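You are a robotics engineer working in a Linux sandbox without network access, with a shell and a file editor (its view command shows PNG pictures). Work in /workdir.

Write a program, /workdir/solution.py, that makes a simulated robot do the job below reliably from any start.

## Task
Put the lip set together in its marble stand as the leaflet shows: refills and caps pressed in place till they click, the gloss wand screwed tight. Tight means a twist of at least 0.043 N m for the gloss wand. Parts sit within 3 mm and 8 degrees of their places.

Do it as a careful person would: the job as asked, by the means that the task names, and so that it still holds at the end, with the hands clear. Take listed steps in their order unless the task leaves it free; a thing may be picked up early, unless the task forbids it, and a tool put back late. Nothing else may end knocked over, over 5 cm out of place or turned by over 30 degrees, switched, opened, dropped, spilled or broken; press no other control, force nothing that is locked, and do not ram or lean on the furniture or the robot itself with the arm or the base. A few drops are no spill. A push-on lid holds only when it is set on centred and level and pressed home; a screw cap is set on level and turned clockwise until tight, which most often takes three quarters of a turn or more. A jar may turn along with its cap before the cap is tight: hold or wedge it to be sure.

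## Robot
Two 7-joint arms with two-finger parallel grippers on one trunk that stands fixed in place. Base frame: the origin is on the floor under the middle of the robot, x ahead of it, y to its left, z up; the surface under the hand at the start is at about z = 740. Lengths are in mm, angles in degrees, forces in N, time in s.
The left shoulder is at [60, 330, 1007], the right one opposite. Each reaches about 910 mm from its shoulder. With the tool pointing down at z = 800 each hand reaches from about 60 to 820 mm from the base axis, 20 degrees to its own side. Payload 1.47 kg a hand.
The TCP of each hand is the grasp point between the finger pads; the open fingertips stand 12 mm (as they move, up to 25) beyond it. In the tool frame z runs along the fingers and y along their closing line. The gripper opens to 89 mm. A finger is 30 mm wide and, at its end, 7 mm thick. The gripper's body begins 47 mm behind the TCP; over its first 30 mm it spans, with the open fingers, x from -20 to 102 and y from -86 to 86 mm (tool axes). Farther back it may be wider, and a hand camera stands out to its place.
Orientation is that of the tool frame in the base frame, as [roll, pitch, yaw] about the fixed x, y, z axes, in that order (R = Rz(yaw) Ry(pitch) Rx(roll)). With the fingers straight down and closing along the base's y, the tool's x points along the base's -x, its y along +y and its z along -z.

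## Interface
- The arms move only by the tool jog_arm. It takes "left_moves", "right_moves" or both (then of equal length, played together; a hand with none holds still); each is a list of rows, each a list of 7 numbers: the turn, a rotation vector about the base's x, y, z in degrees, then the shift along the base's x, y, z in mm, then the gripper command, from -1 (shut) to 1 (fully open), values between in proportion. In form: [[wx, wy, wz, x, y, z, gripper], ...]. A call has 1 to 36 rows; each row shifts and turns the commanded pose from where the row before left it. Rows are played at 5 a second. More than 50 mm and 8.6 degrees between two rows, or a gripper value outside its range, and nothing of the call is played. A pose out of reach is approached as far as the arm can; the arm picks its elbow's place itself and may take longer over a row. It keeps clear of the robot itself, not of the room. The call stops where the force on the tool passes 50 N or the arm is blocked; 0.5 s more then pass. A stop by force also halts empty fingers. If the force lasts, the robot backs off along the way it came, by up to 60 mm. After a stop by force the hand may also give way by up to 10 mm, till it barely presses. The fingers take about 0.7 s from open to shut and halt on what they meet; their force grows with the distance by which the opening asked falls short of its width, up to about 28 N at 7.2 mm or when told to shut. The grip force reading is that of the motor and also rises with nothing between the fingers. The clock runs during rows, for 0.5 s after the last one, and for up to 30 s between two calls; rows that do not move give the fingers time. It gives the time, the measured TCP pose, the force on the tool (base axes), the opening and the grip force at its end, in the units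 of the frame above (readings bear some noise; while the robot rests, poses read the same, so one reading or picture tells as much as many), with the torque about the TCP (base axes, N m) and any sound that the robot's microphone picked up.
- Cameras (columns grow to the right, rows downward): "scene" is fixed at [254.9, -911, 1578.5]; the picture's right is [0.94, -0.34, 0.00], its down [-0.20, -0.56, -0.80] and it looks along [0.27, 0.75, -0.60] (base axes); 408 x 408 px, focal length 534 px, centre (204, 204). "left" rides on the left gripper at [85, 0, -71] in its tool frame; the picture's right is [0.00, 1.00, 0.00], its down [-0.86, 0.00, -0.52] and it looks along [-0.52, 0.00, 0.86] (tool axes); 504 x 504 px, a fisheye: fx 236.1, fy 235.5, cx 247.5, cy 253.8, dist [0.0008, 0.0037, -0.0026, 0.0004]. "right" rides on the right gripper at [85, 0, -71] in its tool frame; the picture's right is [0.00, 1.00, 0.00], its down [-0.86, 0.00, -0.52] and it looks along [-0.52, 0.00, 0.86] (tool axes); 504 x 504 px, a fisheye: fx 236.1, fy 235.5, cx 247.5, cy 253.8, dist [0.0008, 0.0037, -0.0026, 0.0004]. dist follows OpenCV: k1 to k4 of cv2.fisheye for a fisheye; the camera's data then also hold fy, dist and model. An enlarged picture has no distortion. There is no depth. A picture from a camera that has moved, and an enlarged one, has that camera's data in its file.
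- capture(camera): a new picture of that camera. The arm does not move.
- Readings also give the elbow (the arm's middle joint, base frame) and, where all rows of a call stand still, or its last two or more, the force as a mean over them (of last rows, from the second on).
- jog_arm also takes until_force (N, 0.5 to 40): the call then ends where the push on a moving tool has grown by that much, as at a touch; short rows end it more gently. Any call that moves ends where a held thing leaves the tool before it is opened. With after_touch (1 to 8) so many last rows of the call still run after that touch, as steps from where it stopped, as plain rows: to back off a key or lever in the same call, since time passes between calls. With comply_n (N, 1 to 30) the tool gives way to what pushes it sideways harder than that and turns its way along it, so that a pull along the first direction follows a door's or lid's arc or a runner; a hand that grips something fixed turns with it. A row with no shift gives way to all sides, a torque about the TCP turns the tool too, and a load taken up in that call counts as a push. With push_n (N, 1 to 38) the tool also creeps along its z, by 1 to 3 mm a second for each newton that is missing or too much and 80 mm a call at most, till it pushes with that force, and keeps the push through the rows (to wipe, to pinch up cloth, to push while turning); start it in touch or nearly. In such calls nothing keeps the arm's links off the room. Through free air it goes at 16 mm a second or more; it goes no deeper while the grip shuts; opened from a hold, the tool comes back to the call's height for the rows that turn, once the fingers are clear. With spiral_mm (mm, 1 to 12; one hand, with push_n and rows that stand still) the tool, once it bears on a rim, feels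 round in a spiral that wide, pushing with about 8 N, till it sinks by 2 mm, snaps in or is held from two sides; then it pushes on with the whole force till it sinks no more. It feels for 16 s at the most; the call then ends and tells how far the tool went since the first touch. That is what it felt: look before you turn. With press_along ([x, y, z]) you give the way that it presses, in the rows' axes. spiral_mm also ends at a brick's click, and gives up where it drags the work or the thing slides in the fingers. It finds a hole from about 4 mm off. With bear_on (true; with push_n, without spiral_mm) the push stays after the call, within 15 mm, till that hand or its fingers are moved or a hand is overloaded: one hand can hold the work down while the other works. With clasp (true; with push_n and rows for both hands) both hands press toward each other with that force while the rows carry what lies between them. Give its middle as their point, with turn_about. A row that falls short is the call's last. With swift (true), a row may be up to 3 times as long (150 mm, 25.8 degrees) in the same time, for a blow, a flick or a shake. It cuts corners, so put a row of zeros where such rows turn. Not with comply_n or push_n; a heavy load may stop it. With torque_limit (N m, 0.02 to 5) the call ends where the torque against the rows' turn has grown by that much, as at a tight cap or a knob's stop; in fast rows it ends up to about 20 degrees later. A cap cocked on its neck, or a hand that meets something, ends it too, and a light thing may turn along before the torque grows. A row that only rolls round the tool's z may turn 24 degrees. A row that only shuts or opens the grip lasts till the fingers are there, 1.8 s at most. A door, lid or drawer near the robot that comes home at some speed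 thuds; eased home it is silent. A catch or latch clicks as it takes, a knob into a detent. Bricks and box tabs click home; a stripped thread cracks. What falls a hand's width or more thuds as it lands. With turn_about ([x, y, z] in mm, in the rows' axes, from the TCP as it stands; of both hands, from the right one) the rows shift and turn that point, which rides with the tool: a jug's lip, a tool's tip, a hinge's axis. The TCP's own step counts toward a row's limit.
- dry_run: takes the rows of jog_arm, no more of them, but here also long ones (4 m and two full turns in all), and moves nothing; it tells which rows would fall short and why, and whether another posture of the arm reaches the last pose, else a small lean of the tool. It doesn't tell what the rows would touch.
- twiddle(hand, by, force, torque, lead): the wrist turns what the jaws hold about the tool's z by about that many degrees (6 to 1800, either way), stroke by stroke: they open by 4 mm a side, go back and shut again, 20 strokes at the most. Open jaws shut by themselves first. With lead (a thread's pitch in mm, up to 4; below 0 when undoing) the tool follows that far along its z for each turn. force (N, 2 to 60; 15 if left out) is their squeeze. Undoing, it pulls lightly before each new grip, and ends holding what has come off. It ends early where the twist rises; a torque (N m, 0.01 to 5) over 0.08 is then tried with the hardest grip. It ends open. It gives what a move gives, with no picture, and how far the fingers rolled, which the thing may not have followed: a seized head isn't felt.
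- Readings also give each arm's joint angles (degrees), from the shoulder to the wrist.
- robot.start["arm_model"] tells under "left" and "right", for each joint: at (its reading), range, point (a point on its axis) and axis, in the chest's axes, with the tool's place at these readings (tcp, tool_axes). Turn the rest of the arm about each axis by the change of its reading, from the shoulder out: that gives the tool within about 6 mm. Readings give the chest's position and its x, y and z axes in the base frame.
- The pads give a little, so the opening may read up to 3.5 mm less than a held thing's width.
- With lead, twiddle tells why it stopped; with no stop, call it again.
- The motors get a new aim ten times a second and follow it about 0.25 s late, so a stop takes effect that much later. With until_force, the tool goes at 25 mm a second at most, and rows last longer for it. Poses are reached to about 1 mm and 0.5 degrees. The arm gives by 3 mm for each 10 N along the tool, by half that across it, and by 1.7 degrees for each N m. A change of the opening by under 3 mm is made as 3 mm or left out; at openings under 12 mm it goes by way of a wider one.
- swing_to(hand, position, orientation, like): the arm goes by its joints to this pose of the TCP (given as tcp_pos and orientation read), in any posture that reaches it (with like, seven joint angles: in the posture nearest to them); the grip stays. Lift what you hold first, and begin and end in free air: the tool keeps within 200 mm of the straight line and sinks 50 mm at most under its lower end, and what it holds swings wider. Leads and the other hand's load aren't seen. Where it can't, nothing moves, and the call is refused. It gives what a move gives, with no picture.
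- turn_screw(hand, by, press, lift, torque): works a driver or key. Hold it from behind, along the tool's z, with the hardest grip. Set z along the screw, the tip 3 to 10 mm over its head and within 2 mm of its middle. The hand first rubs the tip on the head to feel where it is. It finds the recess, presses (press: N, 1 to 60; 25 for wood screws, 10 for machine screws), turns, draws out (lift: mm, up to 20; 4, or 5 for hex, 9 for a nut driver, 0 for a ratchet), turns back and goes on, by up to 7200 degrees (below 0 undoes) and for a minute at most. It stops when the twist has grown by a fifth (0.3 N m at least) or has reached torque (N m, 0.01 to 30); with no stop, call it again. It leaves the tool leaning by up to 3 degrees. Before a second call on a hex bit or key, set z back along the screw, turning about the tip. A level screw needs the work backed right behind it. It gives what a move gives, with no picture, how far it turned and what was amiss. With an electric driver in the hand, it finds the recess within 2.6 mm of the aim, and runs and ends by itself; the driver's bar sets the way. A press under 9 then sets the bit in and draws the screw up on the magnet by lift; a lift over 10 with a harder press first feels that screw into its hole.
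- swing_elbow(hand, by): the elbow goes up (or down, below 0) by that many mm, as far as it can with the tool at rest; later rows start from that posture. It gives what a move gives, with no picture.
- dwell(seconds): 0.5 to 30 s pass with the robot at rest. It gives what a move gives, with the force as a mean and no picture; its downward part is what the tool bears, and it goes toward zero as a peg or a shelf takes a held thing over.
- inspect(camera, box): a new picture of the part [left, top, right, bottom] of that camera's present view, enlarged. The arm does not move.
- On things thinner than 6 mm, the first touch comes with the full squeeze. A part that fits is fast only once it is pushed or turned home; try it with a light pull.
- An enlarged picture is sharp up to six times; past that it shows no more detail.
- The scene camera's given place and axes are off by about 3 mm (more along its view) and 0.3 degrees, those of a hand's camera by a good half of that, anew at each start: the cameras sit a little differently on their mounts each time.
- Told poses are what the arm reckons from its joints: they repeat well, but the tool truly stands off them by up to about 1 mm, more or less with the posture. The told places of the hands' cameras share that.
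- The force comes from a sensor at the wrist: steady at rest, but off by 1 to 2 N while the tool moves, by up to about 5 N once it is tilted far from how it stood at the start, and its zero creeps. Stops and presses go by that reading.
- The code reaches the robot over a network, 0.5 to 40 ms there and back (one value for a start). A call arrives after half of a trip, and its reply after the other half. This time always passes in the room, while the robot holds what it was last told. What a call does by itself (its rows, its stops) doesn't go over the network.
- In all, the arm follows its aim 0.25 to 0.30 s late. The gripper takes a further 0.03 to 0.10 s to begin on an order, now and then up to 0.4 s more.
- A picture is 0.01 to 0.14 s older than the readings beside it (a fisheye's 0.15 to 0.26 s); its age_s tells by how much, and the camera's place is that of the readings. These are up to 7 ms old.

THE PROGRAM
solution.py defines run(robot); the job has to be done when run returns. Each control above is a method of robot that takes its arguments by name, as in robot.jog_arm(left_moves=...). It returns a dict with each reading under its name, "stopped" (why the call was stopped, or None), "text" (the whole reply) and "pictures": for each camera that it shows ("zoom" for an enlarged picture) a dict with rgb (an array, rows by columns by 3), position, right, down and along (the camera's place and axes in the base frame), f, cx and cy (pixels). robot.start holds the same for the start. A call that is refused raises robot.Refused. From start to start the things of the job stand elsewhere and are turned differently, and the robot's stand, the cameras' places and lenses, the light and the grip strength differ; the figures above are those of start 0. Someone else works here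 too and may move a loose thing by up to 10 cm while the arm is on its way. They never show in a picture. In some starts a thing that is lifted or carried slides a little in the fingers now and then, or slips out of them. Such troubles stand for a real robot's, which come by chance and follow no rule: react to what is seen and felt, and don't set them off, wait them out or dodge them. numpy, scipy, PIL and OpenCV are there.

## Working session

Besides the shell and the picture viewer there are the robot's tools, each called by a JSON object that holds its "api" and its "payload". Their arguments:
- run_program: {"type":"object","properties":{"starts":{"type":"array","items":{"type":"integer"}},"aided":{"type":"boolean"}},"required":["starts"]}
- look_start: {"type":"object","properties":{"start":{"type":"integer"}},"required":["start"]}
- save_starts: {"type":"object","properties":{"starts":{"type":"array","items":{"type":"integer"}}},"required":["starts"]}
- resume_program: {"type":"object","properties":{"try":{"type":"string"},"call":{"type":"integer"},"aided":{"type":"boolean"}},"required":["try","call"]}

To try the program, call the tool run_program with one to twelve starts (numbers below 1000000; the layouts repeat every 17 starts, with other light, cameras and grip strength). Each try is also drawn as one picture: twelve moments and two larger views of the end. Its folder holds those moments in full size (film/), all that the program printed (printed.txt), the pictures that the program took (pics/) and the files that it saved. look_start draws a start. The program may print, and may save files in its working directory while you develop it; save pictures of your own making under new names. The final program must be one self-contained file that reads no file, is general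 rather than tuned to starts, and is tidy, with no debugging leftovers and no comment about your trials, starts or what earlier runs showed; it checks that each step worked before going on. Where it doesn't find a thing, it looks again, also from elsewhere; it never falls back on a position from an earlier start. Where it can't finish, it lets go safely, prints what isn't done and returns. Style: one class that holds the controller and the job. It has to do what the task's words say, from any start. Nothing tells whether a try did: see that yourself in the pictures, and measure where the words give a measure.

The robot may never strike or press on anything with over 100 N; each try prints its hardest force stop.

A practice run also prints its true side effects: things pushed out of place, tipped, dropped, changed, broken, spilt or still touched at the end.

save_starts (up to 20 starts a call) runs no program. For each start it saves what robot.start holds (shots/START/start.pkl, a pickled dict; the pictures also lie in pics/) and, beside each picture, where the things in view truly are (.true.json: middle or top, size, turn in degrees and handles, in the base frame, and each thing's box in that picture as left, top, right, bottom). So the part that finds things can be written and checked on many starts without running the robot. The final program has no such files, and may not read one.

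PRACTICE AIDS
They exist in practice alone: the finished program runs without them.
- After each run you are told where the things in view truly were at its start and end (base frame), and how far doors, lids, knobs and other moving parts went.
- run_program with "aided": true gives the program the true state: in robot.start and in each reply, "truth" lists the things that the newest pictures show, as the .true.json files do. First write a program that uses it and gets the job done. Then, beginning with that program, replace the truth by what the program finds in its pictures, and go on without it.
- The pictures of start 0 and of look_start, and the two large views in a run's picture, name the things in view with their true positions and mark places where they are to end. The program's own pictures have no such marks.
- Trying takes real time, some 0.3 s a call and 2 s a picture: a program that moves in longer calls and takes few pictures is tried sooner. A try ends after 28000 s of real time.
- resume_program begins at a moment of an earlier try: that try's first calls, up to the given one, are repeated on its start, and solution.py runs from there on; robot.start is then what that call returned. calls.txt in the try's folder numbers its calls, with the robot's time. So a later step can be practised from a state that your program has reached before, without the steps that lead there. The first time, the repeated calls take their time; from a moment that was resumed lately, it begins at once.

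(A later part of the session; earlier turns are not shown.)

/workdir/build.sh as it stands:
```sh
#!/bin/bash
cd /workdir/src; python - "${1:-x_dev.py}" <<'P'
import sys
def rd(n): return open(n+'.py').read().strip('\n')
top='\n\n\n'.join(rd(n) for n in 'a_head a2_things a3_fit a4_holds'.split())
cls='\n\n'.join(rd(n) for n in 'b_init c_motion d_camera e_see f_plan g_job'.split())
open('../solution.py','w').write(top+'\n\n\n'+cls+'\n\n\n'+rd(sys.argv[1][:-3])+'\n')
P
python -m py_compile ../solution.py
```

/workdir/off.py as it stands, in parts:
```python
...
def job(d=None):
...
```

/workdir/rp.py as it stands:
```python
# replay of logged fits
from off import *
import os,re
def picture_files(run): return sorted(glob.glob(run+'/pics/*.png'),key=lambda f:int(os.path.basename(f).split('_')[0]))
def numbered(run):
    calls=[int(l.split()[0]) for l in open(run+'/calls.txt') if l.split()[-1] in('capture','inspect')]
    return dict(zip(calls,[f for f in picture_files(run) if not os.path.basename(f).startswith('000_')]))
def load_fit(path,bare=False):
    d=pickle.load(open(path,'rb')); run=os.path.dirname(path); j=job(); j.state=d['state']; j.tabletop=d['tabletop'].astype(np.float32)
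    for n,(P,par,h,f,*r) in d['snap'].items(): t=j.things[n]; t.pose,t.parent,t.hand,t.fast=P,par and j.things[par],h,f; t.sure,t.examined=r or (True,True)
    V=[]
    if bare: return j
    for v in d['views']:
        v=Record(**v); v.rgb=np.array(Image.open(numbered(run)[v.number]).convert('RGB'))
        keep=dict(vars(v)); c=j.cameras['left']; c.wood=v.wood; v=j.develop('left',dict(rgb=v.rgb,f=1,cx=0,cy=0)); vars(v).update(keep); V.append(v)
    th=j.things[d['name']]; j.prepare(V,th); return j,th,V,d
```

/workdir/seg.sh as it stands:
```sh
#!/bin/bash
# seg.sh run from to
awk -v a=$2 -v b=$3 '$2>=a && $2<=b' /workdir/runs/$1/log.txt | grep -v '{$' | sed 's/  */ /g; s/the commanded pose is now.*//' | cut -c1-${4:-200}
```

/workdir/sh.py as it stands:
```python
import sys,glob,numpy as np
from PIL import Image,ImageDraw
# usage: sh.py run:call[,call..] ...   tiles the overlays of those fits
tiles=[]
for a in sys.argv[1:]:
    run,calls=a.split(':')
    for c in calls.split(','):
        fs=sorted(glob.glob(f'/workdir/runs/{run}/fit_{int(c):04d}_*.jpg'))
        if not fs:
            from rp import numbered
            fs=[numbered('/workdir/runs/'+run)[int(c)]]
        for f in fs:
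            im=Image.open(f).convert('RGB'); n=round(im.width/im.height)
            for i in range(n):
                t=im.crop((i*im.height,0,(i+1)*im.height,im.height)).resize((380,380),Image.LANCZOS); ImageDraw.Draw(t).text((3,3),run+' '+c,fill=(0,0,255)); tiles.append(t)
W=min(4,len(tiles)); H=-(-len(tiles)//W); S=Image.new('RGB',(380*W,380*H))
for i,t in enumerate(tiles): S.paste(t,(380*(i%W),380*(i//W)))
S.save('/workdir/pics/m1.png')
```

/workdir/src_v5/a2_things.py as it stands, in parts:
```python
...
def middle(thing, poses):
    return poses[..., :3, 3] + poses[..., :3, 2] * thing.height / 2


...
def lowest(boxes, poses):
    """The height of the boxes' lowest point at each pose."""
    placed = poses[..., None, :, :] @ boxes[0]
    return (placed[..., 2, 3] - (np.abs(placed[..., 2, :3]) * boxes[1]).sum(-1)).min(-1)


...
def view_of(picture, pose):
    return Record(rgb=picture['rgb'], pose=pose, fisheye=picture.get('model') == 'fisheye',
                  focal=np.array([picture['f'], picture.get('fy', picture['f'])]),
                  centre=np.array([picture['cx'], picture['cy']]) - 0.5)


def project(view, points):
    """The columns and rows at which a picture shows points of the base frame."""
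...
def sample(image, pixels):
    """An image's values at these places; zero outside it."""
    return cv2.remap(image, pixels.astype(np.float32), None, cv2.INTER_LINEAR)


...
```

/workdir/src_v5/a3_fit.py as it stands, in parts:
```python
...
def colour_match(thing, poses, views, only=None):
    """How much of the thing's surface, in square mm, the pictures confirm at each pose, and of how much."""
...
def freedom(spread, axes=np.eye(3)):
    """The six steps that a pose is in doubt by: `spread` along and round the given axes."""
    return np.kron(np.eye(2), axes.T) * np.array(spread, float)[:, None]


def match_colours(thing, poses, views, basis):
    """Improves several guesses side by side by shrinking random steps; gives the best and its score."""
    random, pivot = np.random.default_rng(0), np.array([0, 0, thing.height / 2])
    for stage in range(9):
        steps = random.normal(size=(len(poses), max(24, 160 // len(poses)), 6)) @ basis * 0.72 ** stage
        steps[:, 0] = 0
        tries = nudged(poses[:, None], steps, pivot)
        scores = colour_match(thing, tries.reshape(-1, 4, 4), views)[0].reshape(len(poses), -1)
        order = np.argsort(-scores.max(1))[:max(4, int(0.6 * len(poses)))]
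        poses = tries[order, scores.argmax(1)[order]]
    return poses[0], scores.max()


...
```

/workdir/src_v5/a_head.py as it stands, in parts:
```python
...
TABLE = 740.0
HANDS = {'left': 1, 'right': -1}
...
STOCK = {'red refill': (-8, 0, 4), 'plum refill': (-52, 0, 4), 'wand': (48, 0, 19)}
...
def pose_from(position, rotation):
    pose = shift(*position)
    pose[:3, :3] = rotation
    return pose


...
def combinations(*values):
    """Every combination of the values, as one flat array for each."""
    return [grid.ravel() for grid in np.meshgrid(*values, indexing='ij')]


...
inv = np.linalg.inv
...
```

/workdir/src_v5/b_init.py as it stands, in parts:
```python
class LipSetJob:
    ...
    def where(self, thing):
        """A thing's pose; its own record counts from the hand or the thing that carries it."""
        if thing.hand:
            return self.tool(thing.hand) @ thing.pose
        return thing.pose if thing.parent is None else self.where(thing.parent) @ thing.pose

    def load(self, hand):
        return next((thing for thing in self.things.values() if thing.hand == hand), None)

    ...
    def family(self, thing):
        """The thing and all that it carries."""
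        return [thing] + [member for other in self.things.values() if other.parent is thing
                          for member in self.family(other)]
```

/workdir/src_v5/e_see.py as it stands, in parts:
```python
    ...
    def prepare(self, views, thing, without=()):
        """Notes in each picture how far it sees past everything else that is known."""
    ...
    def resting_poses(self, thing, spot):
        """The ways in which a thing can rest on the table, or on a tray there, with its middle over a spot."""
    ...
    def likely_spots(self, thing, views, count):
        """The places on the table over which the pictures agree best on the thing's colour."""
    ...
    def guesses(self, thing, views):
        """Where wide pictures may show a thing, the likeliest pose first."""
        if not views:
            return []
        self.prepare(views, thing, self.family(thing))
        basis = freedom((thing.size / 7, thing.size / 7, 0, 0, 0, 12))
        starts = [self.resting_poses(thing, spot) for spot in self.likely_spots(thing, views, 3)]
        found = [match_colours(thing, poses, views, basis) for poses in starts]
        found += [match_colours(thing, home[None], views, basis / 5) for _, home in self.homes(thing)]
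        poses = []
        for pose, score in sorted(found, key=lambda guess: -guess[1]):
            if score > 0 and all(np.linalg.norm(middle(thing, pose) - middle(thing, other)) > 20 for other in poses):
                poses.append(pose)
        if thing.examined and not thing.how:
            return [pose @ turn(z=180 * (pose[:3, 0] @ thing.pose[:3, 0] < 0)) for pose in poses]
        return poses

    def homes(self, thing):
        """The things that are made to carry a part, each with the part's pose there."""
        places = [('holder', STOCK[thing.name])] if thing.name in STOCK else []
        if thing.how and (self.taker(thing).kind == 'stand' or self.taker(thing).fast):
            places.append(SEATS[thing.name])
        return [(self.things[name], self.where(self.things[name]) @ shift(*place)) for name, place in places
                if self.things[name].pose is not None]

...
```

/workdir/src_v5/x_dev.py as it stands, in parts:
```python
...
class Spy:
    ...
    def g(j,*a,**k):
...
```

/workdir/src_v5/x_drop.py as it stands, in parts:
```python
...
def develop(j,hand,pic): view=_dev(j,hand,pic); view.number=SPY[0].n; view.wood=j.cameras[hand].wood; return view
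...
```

View /workdir/pics/m1.png

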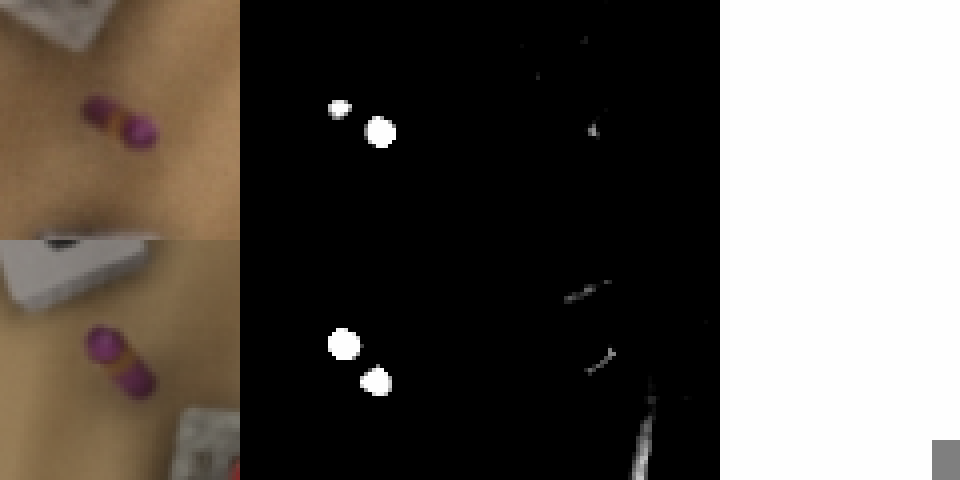

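```bash
cd /workdir && cat > t_margin.py <<'E'
from rp import *
import json,collections
R=collections.defaultdict(list)
for run in sorted(glob.glob('runs/02[79]_*')+glob.glob('runs/03[348]_*')):
    fs=sorted(glob.glob(run+'/fit_*.pkl'))
    if len(fs)<12: continue
    ds=[pickle.load(open(f,'rb')) for f in fs[:12]]
    d=next((d for d in ds if all(v[5] for n,v in d['snap'].items() if n not in STOCK and n!='leaflet')),None)
    if d is None: continue
    j=job(); j.tabletop=d['tabletop'].astype(np.float32)
    for n,(P,par,h,f,s,e) in d['snap'].items():
        t=j.things[n]; t.pose,t.parent,t.hand,t.fast,t.sure,t.examined=P,par and j.things[par],h,f,s,e
    N=numbered(run); V=[]
    for h in HANDS:
        p=json.load(open(run+f'/pics/000_{h}.json')); p['rgb']=np.array(Image.open(run+f'/pics/000_{h}.png').convert('RGB'))
        v=view_of(p,pose_from(p['position'],np.transpose([p['right'],p['down'],p['along']])))
        x, y = combinations(np.arange(380, 640, 10), np.arange(60, 400, 10) * HANDS[h])
        j.cameras[h].wood=np.median(sample(v.rgb, project(v, np.c_[x, y, 0 * x + TABLE])[None])[0], 0)
    for c in [c for c in N if 'zoom' not in N[c]][:4]:
        f=N[c]; h='left' if 'left' in f else 'right'; p=json.load(open(f[:-3]+'json')); p['rgb']=np.array(Image.open(f).convert('RGB'))
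        T=pose_from(p['position'],Rotation.from_matrix(np.transpose([p['right'],p['down'],p['along']])).as_matrix())@inv(j.cameras[h].mount)
        j.state=dict(j.state); j.state[h+'_tcp_pos']=T[:3,3]; j.state[h+'_orientation']=Rotation.from_matrix(T[:3,:3]).as_euler('xyz',degrees=True); j.state[h+'_width']=88.8
        V.append(j.develop(h,p))
    for n,th in j.things.items():
        if n=='leaflet' or th.pose is None: continue
        j.prepare(V,th,j.family(th)); P,_=match_colours(th,j.where(th)[None],V,freedom((1.5,1.5,0,0,0,1)))
        s,t=colour_match(th,P[None],V); R[n].append(s[0]/t[0])
for n,r in R.items(): print(n,len(r),np.sort(r)[:4],'median %.2f'%np.median(r))
E
python t_margin.py; cat src/x_drop.py | tail -25 | cut -c1-220
```

```text
stand 47 [0.81 0.86 0.87 0.87] median 0.93
holder 47 [0.65 0.65 0.66 0.67] median 0.73
red refill 47 [-0.13 -0.11 -0.04 -0.03] median 0.09
plum refill 47 [-0.26 -0.19 -0.16 -0.16] median 0.03
wand 47 [0.16 0.2  0.21 0.23] median 0.44
tube 47 [0.44 0.46 0.49 0.49] median 0.63
black cap 47 [0.54 0.55 0.59 0.61] median 0.86
black case 47 [0.21 0.27 0.28 0.29] median 0.40
pink cap 47 [0.71 0.74 0.77 0.78] median 0.84
pink case 47 [0.07 0.08 0.12 0.14] median 0.23
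for n in 'calibrate guesses recognise refit plan plan_rescue travel carry go_and_face settle still_held let_go lookout'.split(): wrap(n,True)
_dev=LipSetJob.develop
def develop(j,hand,pic): view=_dev(j,hand,pic); view.number=SPY[0].n; view.wood=j.cameras[hand].wood; return view
LipSetJob.develop=develop
def run(robot):
    SPY[0]=Spy(robot); t0=time.time()
    try: LipSetJob(SPY[0]).run()
    except Exception: log(traceback.format_exc()); print(traceback.format_exc()[-300:])
    log('END real %.0f wait %.0f cpu %.0f pics %d'%(time.time()-t0,SPY[0].wait,time.process_time(),SPY[0].pics))
RNG=[None]; DROPPED={}
_follow=LipSetJob.follow; _carry=LipSetJob.carry; INCARRY=[False]
def carry(j,hand,goal):
    if RNG[0] is None: RNG[0]=np.random.default_rng(int(j.cameras['left'].wood.sum()*7+j.arms['left'].at.sum()*100)%100000)
    p=j.load(hand); INCARRY[0]=DROPPED.get(p.name,0)<1 and RNG[0].random()<0.45
    try: return _carry(j,hand,goal)
    finally: INCARRY[0]=False
def follow(j,hand,poses,**o):
    if INCARRY[0] and len(poses)>=9 and sys._getframe(1).f_code.co_name=='carry':
        INCARRY[0]=False; p=j.load(hand); DROPPED[p.name]=1
        k=len(poses) if RNG[0].random()<0.55 else int(RNG[0].integers(len(poses)//2,len(poses)))
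        if not _follow(j,hand,poses[:k],**o): return False
        log('DROP',p.name,middle(p,j.where(p))); j.set_opening(hand,p.how.width+6); j.set_opening(hand,0); return False
    return _follow(j,hand,poses,**o)
import sys
LipSetJob.carry=carry; LipSetJob.follow=follow
```

```bash
cd /workdir && python - <<'E'
import re
def sub(f,a,b):
    s=open('src/'+f).read(); assert s.count(a)==1,(f,a,s.count(a)); open('src/'+f,'w').write(s.replace(a,b))
sub('a3_fit.py','''def match_colours(thing, poses, views, basis):
    """Improves several guesses side by side by shrinking random steps; gives the best and its score."""''',
'''def match_colours(thing, poses, views, basis, credit=0.0):
    """Improves several guesses side by side by shrinking random steps; gives the best and its score.

    All of the surface that is in sight earns a `credit`, so that less of it has to be confirmed.
    """''')
sub('a3_fit.py','''        scores = colour_match(thing, tries.reshape(-1, 4, 4), views)[0].reshape(len(poses), -1)
''','''        confirmed, shown = colour_match(thing, tries.reshape(-1, 4, 4), views)
        scores = (confirmed + credit * shown).reshape(len(poses), -1)
''')
sub('e_see.py','''        starts = [self.resting_poses(thing, spot) for spot in self.likely_spots(thing, views, 3)]
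        found = [match_colours(thing, poses, views, basis) for poses in starts]
        found += [match_colours(thing, home[None], views, basis / 5) for _, home in self.homes(thing)]
''','''        starts = [self.resting_poses(thing, spot) for spot in self.likely_spots(thing, views, 3)]
        # A part is only a few pixels wide here, and its colours blur into those round it.
        credit = CREDIT if thing.how else 0
        found = [match_colours(thing, poses, views, basis, credit) for poses in starts]
        found += [match_colours(thing, home[None], views, basis / 5, credit) for _, home in self.homes(thing)]
''')
sub('e_see.py','if score > 0 and all(','if score > 1 and all(')
s=open('t_margin.py').read()
s=s[:s.index("    for n,th in j.things.items():\n        if n=='leaflet'")]+'''    true={n:j.where(t) for n,t in j.things.items() if t.pose is not None}
    for cr in (0,0.3,0.55):
        globals()['CREDIT']=cr; j.guesses.__func__.__globals__['CREDIT']=cr
        for n,t in j.things.items():
            t.sure=True
            if t.how and n not in STOCK: t.pose=None
        for n,th in j.things.items():
            if not th.how: continue
            G=j.guesses(th,V); e=[np.linalg.norm(middle(th,g)-middle(th,true[n])) for g in G]
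            ok=bool(G) and e[0]<10 and abs(G[0][:3,2]@true[n][:3,2])>0.9
            R[n,cr].append((ok,len(G),ok and G[0][:3,2]@true[n][:3,2]>0.9))
            if n not in STOCK:
                th.pose=G[0] if G else None
                if not ok: print(run,n,cr,np.round(e))
        for n,t in j.things.items():
            if t.how and n not in STOCK: t.pose=true[n]
for k in sorted(R): print(k,np.sum(R[k],0))
'''
open('t_margin2.py','w').write(s)
E
time python t_margin2.py
```

```text
Still running in the background as job /tmp/bash_jobs.1000/3112123bf479 (pid 9792).
```

```bash
J=/tmp/bash_jobs.1000/3112123bf479; cat $J/rc 2>/dev/null; cat $J/stdout $J/stderr | tail -60; ps -p $(cat $J/pid) -o pid,etime,cmd | tail -1; nproc
```

```text
 9792       16:37 bash /dev/fd/3
2
```

```bash
J=/tmp/bash_jobs.1000/3112123bf479; cat $J/stdout $J/stderr | tail -60 | cut -c1-150
```

```text
runs/034_start225 black case 0.55 [120. 162. 195. 211.]
runs/034_start231 black case 0 [219. 172.   5. 210.]
runs/034_start231 black case 0.3 [208. 168.   5.]
runs/034_start231 black case 0.55 [208. 170.   5.]
runs/034_start233 black case 0.3 [371.   2. 405.]
runs/034_start233 black case 0.55 [371. 403.   2.]
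runs/034_start234 black case 0 [242. 223. 190.]
runs/034_start234 black case 0.3 [242. 221. 192.]
runs/034_start234 black cap 0.55 [347. 331.   2.]
runs/034_start234 black case 0.55 [125. 203. 194. 249.]
runs/034_start235 black case 0 [289. 259. 222.]
runs/034_start235 black case 0.3 [292. 261. 223.]
runs/034_start235 black case 0.55 [292. 262. 224.]
runs/034_start236 black case 0 [305. 354. 385.]
runs/034_start236 black case 0.3 [307. 350. 386.]
runs/034_start236 black case 0.55 [307. 350. 386.]
runs/034_start237 black cap 0.55 [398.   2. 458.]
runs/038_start238 black case 0.3 [345. 326.   4.]
runs/038_start238 black case 0.55 [345. 322.   3.]
runs/038_start239 black case 0.55 [467. 492.   2.]
runs/038_start242 black case 0 [166. 214. 121.]
runs/038_start242 black case 0.3 [167. 117. 209.]
runs/038_start242 black case 0.55 [165. 121. 196.]
runs/038_start250 black case 0.3 [372.   4. 408.]
runs/038_start250 black case 0.55 [378. 408.   4.]
runs/038_start252 black case 0 [289. 217. 244.]
runs/038_start252 black case 0.3 [289. 245. 218.]
runs/038_start252 black case 0.55 [289. 246. 218.]
runs/038_start253 black case 0 [348. 303. 377. 389.]
runs/038_start253 black case 0.3 [349. 306. 384.]
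runs/038_start253 black case 0.55 [348. 306. 384.]
runs/038_start254 black cap 0.55 [397.   4. 458.]
('black cap', 0) [ 47 136  33]
('black cap', 0.3) [ 47 135  33]
('black cap', 0.55) [ 42 134  30]
('black case', 0) [ 23 145  23]
('black case', 0.3) [ 16 146  16]
('black case', 0.55) [ 13 146  13]
('pink cap', 0) [47 94 33]
('pink cap', 0.3) [47 94 33]
('pink cap', 0.55) [46 94 32]
('pink case', 0) [47 48 47]
('pink case', 0.3) [47 49 47]
('pink case', 0.55) [46 60 46]
('plum refill', 0) [28 34 28]
('plum refill', 0.3) [47 55 47]
('plum refill', 0.55) [47 51 47]
('red refill', 0) [39 43 39]
('red refill', 0.3) [47 52 47]
('red refill', 0.55) [47 51 47]
('tube', 0) [47 47 47]
('tube', 0.3) [47 47 47]
('tube', 0.55) [47 77 47]
('wand', 0) [47 58 47]
('wand', 0.3) [ 47 118  47]
('wand', 0.55) [ 43 167  43]

real	17m16.891s
user	16m53.532s
sys	0m28.175s
```

```bash
cd /workdir && python - <<'E'
def sub(f,a,b):
    s=open('src/'+f).read(); assert s.count(a)==1,(f,a,s.count(a)); open('src/'+f,'w').write(s.replace(a,b))
sub('e_see.py','''        starts = [self.resting_poses(thing, spot) for spot in self.likely_spots(thing, views, 3)]
        # A part is only a few pixels wide here, and its colours blur into those round it.
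        credit = CREDIT if thing.how else 0
        found = [match_colours(thing, poses, views, basis, credit) for poses in starts]
        found += [match_colours(thing, home[None], views, basis / 5, credit) for _, home in self.homes(thing)]
''','''        # A part is only a few pixels wide here, and its colours blur into those round it.
        credit = 0.3 if thing.how else 0
        found = [match_colours(thing, home[None], views, basis / 5, credit) for _, home in self.homes(thing)]
        for spot in self.likely_spots(thing, views, 8 if thing.how and thing.examined else 3):
            pose, score = match_colours(thing, self.resting_poses(thing, spot), views, basis, credit)
            # On a tray, a dark hole may pass for a part.
            found.append((pose, score * (0.1 if lowest(thing.boxes, pose) > TABLE + 5 else 1)))
''')
s=open('t_margin.py').read().replace("glob.glob('runs/03[348]_*')):","glob.glob('runs/03[348]_*'))[int(sys.argv[1])::2]:")
s=s[:s.index("    for n,th in j.things.items():\n        if n=='leaflet'")]+'''    true={n:j.where(t) for n,t in j.things.items() if t.pose is not None}
    for t in j.things.values(): t.sure=True
    for ex in (False,True):
        for n in ('black cap','black case'):
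            th=j.things[n]; th.examined=ex
            if not ex and n=='black cap': j.things['black case'].pose=None
            G=j.guesses(th,V); j.things['black case'].pose=true['black case']
            e=[np.linalg.norm(middle(th,g)-middle(th,true[n])) for g in G]
            ok=bool(G) and e[0]<10 and abs(G[0][:3,2]@true[n][:3,2])>0.9
            R[n,ex].append((ok,min(e[:3]+[99])<10,1))
            if not ok: print(run,n,ex,np.round(e),[round(float(lowest(th.boxes,g))-740) for g in G],[round(float(np.linalg.norm(g[:2,3]-true['stand'][:2,3]))) for g in G],flush=True)
for k in sorted(R): print(k,np.sum(R[k],0))
'''
open('t_margin2.py','w').write(s)
E
export OMP_NUM_THREADS=1 OPENBLAS_NUM_THREADS=1; (timeout 560 python t_margin2.py 0 > /tmp/m0.txt 2>&1 &  timeout 560 python t_margin2.py 1 > /tmp/m1.txt 2>&1; wait); cat /tmp/m0.txt /tmp/m1.txt | cut -c1-190 | tail -40
```

```text
runs/033_start227 black case True [245.   1. 224. 185. 146.] [0, 0, 8, 26, 26] [67, 178, 53, 12, 63]
('black cap', False) [24 24 24]
('black cap', True) [24 24 24]
('black case', False) [24 24 24]
('black case', True) [23 24 24]
runs/029_start210 black case True [225.   1. 215. 185. 144.] [0, 0, 26, 26, 26] [55, 180, 65, 13, 64]
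runs/038_start253 black case True [306.   3. 285. 350. 388. 332. 349. 306.] [0, 0, 0, 0, 8, 0, 26, 26] [388, 355, 83, 635, 47, 646, 25, 68]
('black cap', False) [23 23 23]
('black cap', True) [23 23 23]
('black case', False) [23 23 23]
('black case', True) [21 23 23]
```

```bash
cd /workdir && python t_lost.py | grep '^(' ; python mkres.py 051_start4110 274 "plum refill" && echo built
```

```text
(344, 348) [array([565.76, -41.6 , 773.75])] spots [array([572, -44])]
(351, 354, 358, 361) [array([564.54, -42.  , 773.75])] spots [array([564, -44])]
(365, 368, 372, 375) [array([565.12, -40.64, 773.75])] spots [array([564, -40])]
built
```

{"api": "resume_program", "payload": {"try": "050_start4110", "call": 341}}

```text
start 4110: the program ran to its end; ended at 620 s after 85 calls; force stops 0; side effects: none; picture: runs/053_start4110/film.png
truly, at the start (base frame, mm): marble lipstick stand middle [502.0, 57.0, 753.0], turned 92.0 degrees; lipstick case middle [686.0, 159.0, 762.0], turned 146.0 degrees; lipstick case middle [641.0, 275.0, 762.0], turned 60.0 degrees; lip gloss tube middle [673.0, -31.0, 772.0], turned -154.0 degrees; lipstick refill middle [626.0, -143.0, 778.0], turned -62.0 degrees; square lipstick cap middle [758.0, 254.0, 752.0], turned 101.0 degrees; lipstick refill middle [605.0, -104.0, 778.0], turned -62.0 degrees; square lipstick cap middle [516.0, 292.0, 752.0], turned 73.0 degrees; gloss wand middle [652.0, -192.0, 799.0], turned -62.0 degrees; refill holder middle [630.0, -150.0, 771.0], turned -62.0 degrees
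truly, at the end (base frame, mm): marble lipstick stand middle [502.0, 57.0, 753.0], turned 92.0 degrees; lipstick case middle [504.0, 5.0, 770.0], turned 92.0 degrees; lipstick case middle [502.0, 57.0, 770.0], turned 2.0 degrees; lip gloss tube middle [500.0, 109.0, 780.0], turned -88.0 degrees; lipstick refill middle [504.0, 5.0, 790.0], turned -58.0 degrees; square lipstick cap middle [758.0, 254.0, 752.0], turned 101.0 degrees; lipstick refill middle [502.0, 57.0, 790.0], turned -34.0 degrees; square lipstick cap middle [516.0, 292.0, 752.0], turned 73.0 degrees; gloss wand middle [652.0, -192.0, 799.0], turned -62.0 degrees
Not done: black cap, pink cap, wand
```

```bash
cd /workdir && ./build.sh x_drop.py && echo ok
```

```text
ok
```

{"api": "run_program", "payload": {"starts": [601,602,603,604,605,606,607,608], "aided": true}}

```text
start 601: the program ran to its end; ended at 924 s after 640 calls; force stops 0; side effects: none; picture: runs/054_start601/film.png
truly, at the start (base frame, mm): marble lipstick stand middle [603.0, -16.0, 753.0], turned 9.0 degrees; lipstick case middle [730.0, 109.0, 762.0], turned 23.0 degrees; lipstick case middle [554.0, 227.0, 762.0], turned -97.0 degrees; lip gloss tube middle [719.0, -152.0, 772.0], turned -92.0 degrees; lipstick refill middle [583.0, -158.0, 778.0], turned -60.0 degrees; square lipstick cap middle [579.0, 79.0, 752.0], turned 20.0 degrees; lipstick refill middle [561.0, -120.0, 778.0], turned -60.0 degrees; square lipstick cap middle [395.0, 224.0, 752.0], turned -69.0 degrees; gloss wand middle [611.0, -207.0, 799.0], turned -60.0 degrees; refill holder middle [587.0, -165.0, 771.0], turned -60.0 degrees
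truly, at the end (base frame, mm): marble lipstick stand middle [603.0, -16.0, 753.0], turned 9.0 degrees; lipstick case middle [552.0, -25.0, 770.0], turned -171.0 degrees; lipstick case middle [603.0, -16.0, 770.0], turned -81.0 degrees; lip gloss tube middle [655.0, -7.0, 780.0], turned -81.0 degrees; lipstick refill middle [552.0, -25.0, 790.0], turned -27.0 degrees; square lipstick cap middle [575.0, 87.0, 752.0], turned 23.0 degrees; lipstick refill middle [585.0, 69.0, 747.0], turned -65.0 degrees; square lipstick cap middle [395.0, 224.0, 752.0], turned -69.0 degrees; gloss wand middle [611.0, -207.0, 799.0], turned -60.0 degrees
Not done: plum refill, black cap, pink cap, wand

start 602: the program ran to its end; ended at 1258 s after 886 calls; force stops 0; side effects: none; picture: runs/054_start602/film.png
truly, at the start (base frame, mm): marble lipstick stand middle [490.0, 29.0, 753.0], turned -46.0 degrees; lipstick case middle [617.0, 165.0, 762.0], turned -164.0 degrees; lipstick case middle [599.0, 277.0, 762.0], turned 12.0 degrees; lip gloss tube middle [679.0, -128.0, 772.0], turned 24.0 degrees; lipstick refill middle [588.0, -258.0, 778.0], turned -113.0 degrees; square lipstick cap middle [665.0, 19.0, 752.0], turned 176.0 degrees; lipstick refill middle [605.0, -217.0, 778.0], turned -113.0 degrees; square lipstick cap middle [694.0, 254.0, 752.0], turned -174.0 degrees; gloss wand middle [567.0, -310.0, 799.0], turned -113.0 degrees; refill holder middle [585.0, -265.0, 771.0], turned -113.0 degrees
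truly, at the end (base frame, mm): marble lipstick stand middle [490.0, 29.0, 753.0], turned -46.0 degrees; lipstick case middle [454.0, 66.0, 770.0], turned 134.0 degrees; lipstick case middle [491.0, 29.0, 770.0], turned -46.0 degrees; lip gloss tube middle [526.0, -9.0, 780.0], turned 45.0 degrees; lipstick refill middle [454.0, 66.0, 790.0], turned -74.0 degrees; square lipstick cap middle [454.0, 66.0, 806.0], turned -136.0 degrees; lipstick refill middle [491.0, 29.0, 790.0], turned -70.0 degrees; square lipstick cap middle [491.0, 29.0, 806.0], turned 44.0 degrees; gloss wand middle [526.0, -9.0, 802.0], turned 103.0 degrees

start 603: the program ran to its end; ended at 1213 s after 806 calls; force stops 0; side effects: none; picture: runs/054_start603/film.png
truly, at the start (base frame, mm): marble lipstick stand middle [629.0, 183.0, 753.0], turned -57.0 degrees; lipstick case middle [558.0, 44.0, 762.0], turned 164.0 degrees; lipstick case middle [746.0, 71.0, 762.0], turned 143.0 degrees; lip gloss tube middle [659.0, -325.0, 772.0], turned -169.0 degrees; lipstick refill middle [546.0, -141.0, 778.0], turned -68.0 degrees; square lipstick cap middle [715.0, 333.0, 752.0], turned -164.0 degrees; lipstick refill middle [529.0, -101.0, 778.0], turned -68.0 degrees; square lipstick cap middle [501.0, 267.0, 752.0], turned -49.0 degrees; gloss wand middle [567.0, -193.0, 799.0], turned -68.0 degrees; refill holder middle [549.0, -149.0, 771.0], turned -68.0 degrees
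truly, at the end (base frame, mm): marble lipstick stand middle [629.0, 183.0, 753.0], turned -57.0 degrees; lipstick case middle [601.0, 227.0, 770.0], turned -146.0 degrees; lipstick case middle [630.0, 183.0, 770.0], turned 123.0 degrees; lip gloss tube middle [658.0, 140.0, 780.0], turned -145.0 degrees; lipstick refill middle [601.0, 227.0, 790.0], turned -26.0 degrees; square lipstick cap middle [601.0, 227.0, 806.0], turned -146.0 degrees; lipstick refill middle [630.0, 183.0, 790.0], turned 45.0 degrees; square lipstick cap middle [630.0, 183.0, 806.0], turned -146.0 degrees; gloss wand middle [658.0, 140.0, 802.0], turned -65.0 degrees

start 604: the program ran to its end; ended at 1219 s after 799 calls; force stops 0; side effects: none; picture: runs/054_start604/film.png
truly, at the start (base frame, mm): marble lipstick stand middle [641.0, 34.0, 753.0], turned 0.0 degrees; lipstick case middle [594.0, -178.0, 762.0], turned 64.0 degrees; lipstick case middle [659.0, 299.0, 762.0], turned -132.0 degrees; lip gloss tube middle [557.0, -365.0, 772.0], turned 13.0 degrees; lipstick refill middle [747.0, -301.0, 778.0], turned -77.0 degrees; square lipstick cap middle [424.0, 5.0, 752.0], turned -121.0 degrees; lipstick refill middle [737.0, -259.0, 778.0], turned -77.0 degrees; square lipstick cap middle [483.0, -60.0, 752.0], turned 87.0 degrees; gloss wand middle [760.0, -356.0, 799.0], turned -77.0 degrees
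truly, at the end (base frame, mm): marble lipstick stand middle [641.0, 34.0, 753.0], turned 0.0 degrees; lipstick case middle [589.0, 34.0, 770.0], turned 90.0 degrees; lipstick case middle [641.0, 34.0, 770.0], turned -180.0 degrees; lip gloss tube middle [693.0, 34.0, 780.0], turned -2.0 degrees; square lipstick cap middle [589.0, 34.0, 806.0], turned -90.0 degrees; square lipstick cap middle [641.0, 34.0, 806.0], turned 180.0 degrees; gloss wand middle [693.0, 34.0, 802.0], turned 74.0 degrees

start 605: the program ran to its end; ended at 1415 s after 990 calls; force stops 0; side effects: none; picture: runs/054_start605/film.png
truly, at the start (base frame, mm): marble lipstick stand middle [776.0, 270.0, 753.0], turned 55.0 degrees; lipstick case middle [867.0, 394.0, 762.0], turned -126.0 degrees; lipstick case middle [588.0, 167.0, 762.0], turned -30.0 degrees; lip gloss tube middle [507.0, 185.0, 772.0], turned -116.0 degrees; lipstick refill middle [694.0, -84.0, 778.0], turned -94.0 degrees; square lipstick cap middle [597.0, 336.0, 752.0], turned -28.0 degrees; lipstick refill middle [697.0, -40.0, 778.0], turned -94.0 degrees; square lipstick cap middle [771.0, 56.0, 752.0], turned -99.0 degrees; gloss wand middle [690.0, -140.0, 799.0], turned -94.0 degrees; refill holder middle [694.0, -92.0, 771.0], turned -94.0 degrees
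truly, at the end (base frame, mm): marble lipstick stand middle [777.0, 270.0, 753.0], turned 55.0 degrees; lipstick case middle [747.0, 228.0, 770.0], turned -125.0 degrees; lipstick case middle [777.0, 270.0, 770.0], turned 145.0 degrees; lip gloss tube middle [807.0, 313.0, 780.0], turned -35.0 degrees; square lipstick cap middle [747.0, 228.0, 806.0], turned -125.0 degrees; square lipstick cap middle [777.0, 270.0, 806.0], turned 145.0 degrees; gloss wand middle [832.0, 191.0, 750.0], turned -158.0 degrees
Not done: wand

start 606: the program ran to its end; ended at 1058 s after 715 calls; force stops 0; side effects: none; picture: runs/054_start606/film.png
truly, at the start (base frame, mm): marble lipstick stand middle [526.0, 103.0, 753.0], turned -177.0 degrees; lipstick case middle [518.0, -51.0, 762.0], turned -36.0 degrees; lipstick case middle [589.0, 14.0, 762.0], turned 80.0 degrees; lip gloss tube middle [742.0, -77.0, 772.0], turned -163.0 degrees; lipstick refill middle [636.0, -98.0, 778.0], turned -103.0 degrees; square lipstick cap middle [573.0, 216.0, 752.0], turned -157.0 degrees; lipstick refill middle [646.0, -55.0, 778.0], turned -103.0 degrees; square lipstick cap middle [750.0, 113.0, 752.0], turned 177.0 degrees; gloss wand middle [623.0, -152.0, 799.0], turned -103.0 degrees; refill holder middle [634.0, -106.0, 771.0], turned -103.0 degrees
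truly, at the end (base frame, mm): marble lipstick stand middle [526.0, 103.0, 753.0], turned -177.0 degrees; lipstick case middle [579.0, 105.0, 770.0], turned 3.0 degrees; lipstick case middle [527.0, 103.0, 770.0], turned 93.0 degrees; lip gloss tube middle [474.0, 101.0, 780.0], turned -176.0 degrees; lipstick refill middle [579.0, 105.0, 790.0], turned -16.0 degrees; square lipstick cap middle [579.0, 105.0, 806.0], turned 93.0 degrees; lipstick refill middle [527.0, 103.0, 790.0], turned -81.0 degrees; square lipstick cap middle [527.0, 103.0, 806.0], turned -177.0 degrees; gloss wand middle [474.0, 101.0, 802.0], turned 124.0 degrees

start 607: the program ran to its end; ended at 903 s after 580 calls; force stops 0; side effects: none; picture: runs/054_start607/film.png
truly, at the start (base frame, mm): marble lipstick stand middle [645.0, -66.0, 753.0], turned 10.0 degrees; lipstick case middle [427.0, 258.0, 762.0], turned 111.0 degrees; lipstick case middle [723.0, 300.0, 762.0], turned -81.0 degrees; lip gloss tube middle [594.0, 47.0, 772.0], turned -30.0 degrees; lipstick refill middle [642.0, -249.0, 778.0], turned -60.0 degrees; square lipstick cap middle [520.0, 151.0, 752.0], turned -46.0 degrees; lipstick refill middle [620.0, -211.0, 778.0], turned -60.0 degrees; square lipstick cap middle [719.0, 95.0, 752.0], turned 175.0 degrees; gloss wand middle [670.0, -298.0, 799.0], turned -60.0 degrees; refill holder middle [646.0, -256.0, 771.0], turned -60.0 degrees
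truly, at the end (base frame, mm): marble lipstick stand middle [645.0, -66.0, 753.0], turned 10.0 degrees; lipstick case middle [595.0, -75.0, 770.0], turned 10.0 degrees; lipstick case middle [646.0, -66.0, 770.0], turned -80.0 degrees; lip gloss tube middle [697.0, -57.0, 780.0], turned -82.0 degrees; square lipstick cap middle [595.0, -75.0, 806.0], turned -79.0 degrees; square lipstick cap middle [646.0, -66.0, 806.0], turned 100.0 degrees; gloss wand middle [697.0, -57.0, 802.0], turned 127.0 degrees

start 608: the program ran to its end; ended at 1194 s after 812 calls; force stops 0; side effects: none; picture: runs/054_start608/film.png
truly, at the start (base frame, mm): marble lipstick stand middle [502.0, 57.0, 753.0], turned 92.0 degrees; lipstick case middle [686.0, 159.0, 762.0], turned 146.0 degrees; lipstick case middle [641.0, 275.0, 762.0], turned 60.0 degrees; lip gloss tube middle [673.0, -31.0, 772.0], turned -154.0 degrees; lipstick refill middle [626.0, -143.0, 778.0], turned -62.0 degrees; square lipstick cap middle [758.0, 254.0, 752.0], turned 101.0 degrees; lipstick refill middle [605.0, -104.0, 778.0], turned -62.0 degrees; square lipstick cap middle [516.0, 292.0, 752.0], turned 73.0 degrees; gloss wand middle [652.0, -192.0, 799.0], turned -62.0 degrees; refill holder middle [630.0, -150.0, 771.0], turned -62.0 degrees
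truly, at the end (base frame, mm): marble lipstick stand middle [502.0, 57.0, 753.0], turned 92.0 degrees; lipstick case middle [504.0, 6.0, 770.0], turned 92.0 degrees; lipstick case middle [502.0, 57.0, 770.0], turned 2.0 degrees; lip gloss tube middle [500.0, 109.0, 780.0], turned -178.0 degrees; square lipstick cap middle [504.0, 6.0, 806.0], turned -178.0 degrees; square lipstick cap middle [502.0, 57.0, 806.0], turned 92.0 degrees; gloss wand middle [500.0, 109.0, 802.0], turned -56.0 degrees
```

```bash
cd /workdir && grep -c DROP runs/054_*/log.txt | tr '\n' ' '; echo; for r in 054_start601 054_start605; do n=$(grep DROP runs/$r/log.txt | tail -1 | awk '{print $2}'); echo "== $r from $n"; ./seg.sh $r $n 2000 | sed 's/\[[0-9./ -]*\/[0-9./ -]*\]/[..]/; s/array//g' | cut -c1-150 | head -24; done
```

```text
runs/054_start601/log.txt:5 runs/054_start602/log.txt:5 runs/054_start603/log.txt:5 runs/054_start604/log.txt:4 runs/054_start605/log.txt:6 runs/054_start606/log.txt:2 runs/054_start607/log.txt:0 runs/054_start608/log.txt:5 
== 054_start601 from 437
 600 437 DROP plum refill [600.3 -18.5 873.2]
 602 439 carry right False
 602 439 still_held plum refill False
 602 439 } deliver plum refill None
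 602 439 } deliver plum refill None
 615 450 recognise plum refill False [..] moved [0. 0. 0.] -> [600.3 -18.6 773. ] lea
 624 457 guesses plum refill [([559., 60., 774.])]
 633 463 recognise plum refill True [..] moved [ 25.8 10.1 -26.8] -> [585.2 69.6 747. ] lean 90.0 in None err [ 0.2 0.6 -0. ] tilt 90
 641 469 recognise plum refill True [..] moved [0.2 0. 0.1] -> [585.4 69.7 747.1] lean 90.0 in None err [0.4 0.7 0.1] tilt 90
 641 469 } locate plum refill True
 655 479 recognise stand True [..] moved [ 0.5 -0. -0.1] -> [603.4 -15.8 753.1] lean 0.2 in None err [0.4 0.2 0.1] tilt 0
 655 479 recognise pink case True [..] moved [-0.3 -0.1 -0.1] -> [603.4 -15.7 770.1] lean 0.1 in stand err [0.4 0.3 0.1] tilt 0
 655 479 } locate pink case True
 655 479 } install pink case True
 655 479 plan plum refill None
 655 479 plan plum refill None
 655 479 } plan_detour plum refill None
 655 479 plan plum refill None
 655 479 plan plum refill None
 655 479 } plan_detour plum refill None
 655 479 plan plum refill None
 655 479 plan plum refill None
 655 479 } plan_detour plum refill None
 655 479 plan plum refill None
== 054_start605 from 798
 1162 798 DROP wand [786.3 312.1 884.7]
 1164 800 carry left False
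 1164 800 still_held wand False
 1164 800 } deliver wand None
 1164 800 } deliver wand None
 1173 807 recognise wand False [..] moved [0. 0. 0.] -> [786.4 312.6 775.5] lean 90.0
 1179 813 guesses wand [([831., 193., 750.])]
 1185 819 recognise wand True [..] moved [ 0.4 -1.7 0.2] -> [831.5 191.5 749.7] lean 90.0 in None err [-0.5 0.5 -0.3] tilt 90
 1185 819 } locate wand True
 1196 829 recognise stand True [..] moved [ 0.4 -0. 0.1] -> [776.5 270.6 753.9] lean 0.3 in None err [-0.5 0.6 0.9] tilt 0
 1196 829 recognise tube True [..] moved [-0.1 -0.1 0.2] -> [806.7 313.2 781.3] lean 0.3 in stand err [-0.3 0.2 1.3] tilt 0
 1196 829 } locate tube True
 1196 829 } install tube True
 1196 829 plan wand None
 1196 829 plan wand None
 1196 829 } plan_detour wand None
 1196 829 plan wand None
 1196 829 plan wand None
 1196 829 } plan_detour wand None
 1196 829 plan wand None
 1196 829 plan wand None
 1196 829 } plan_detour wand None
 1196 829 plan wand None
 1196 829 plan wand None
```

```bash
cd /workdir && python sh.py 054_start601:469,457 054_start605:813 && python - <<'E'
from rp import *
j=load_fit(glob.glob('runs/054_start605/fit_0829_tube.pkl')[0],True)
import pickle
for n in ('leaflet','stand','wand'): print(n,j.where(j.things[n])[:3].round(2).tolist())
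E
```

```text
leaflet [[0.08, 0.81, 0.59, 885.64], [-1.0, 0.07, 0.05, 36.74], [0.0, -0.59, 0.81, 740.59]]
stand [[0.57, -0.82, 0.0, 776.45], [0.82, 0.57, -0.0, 270.63], [-0.0, 0.0, 1.0, 740.92]]
wand [[0.0, 0.93, -0.37, 846.51], [-0.0, 0.37, 0.93, 153.9], [1.0, 0.0, 0.0, 749.65]]
```

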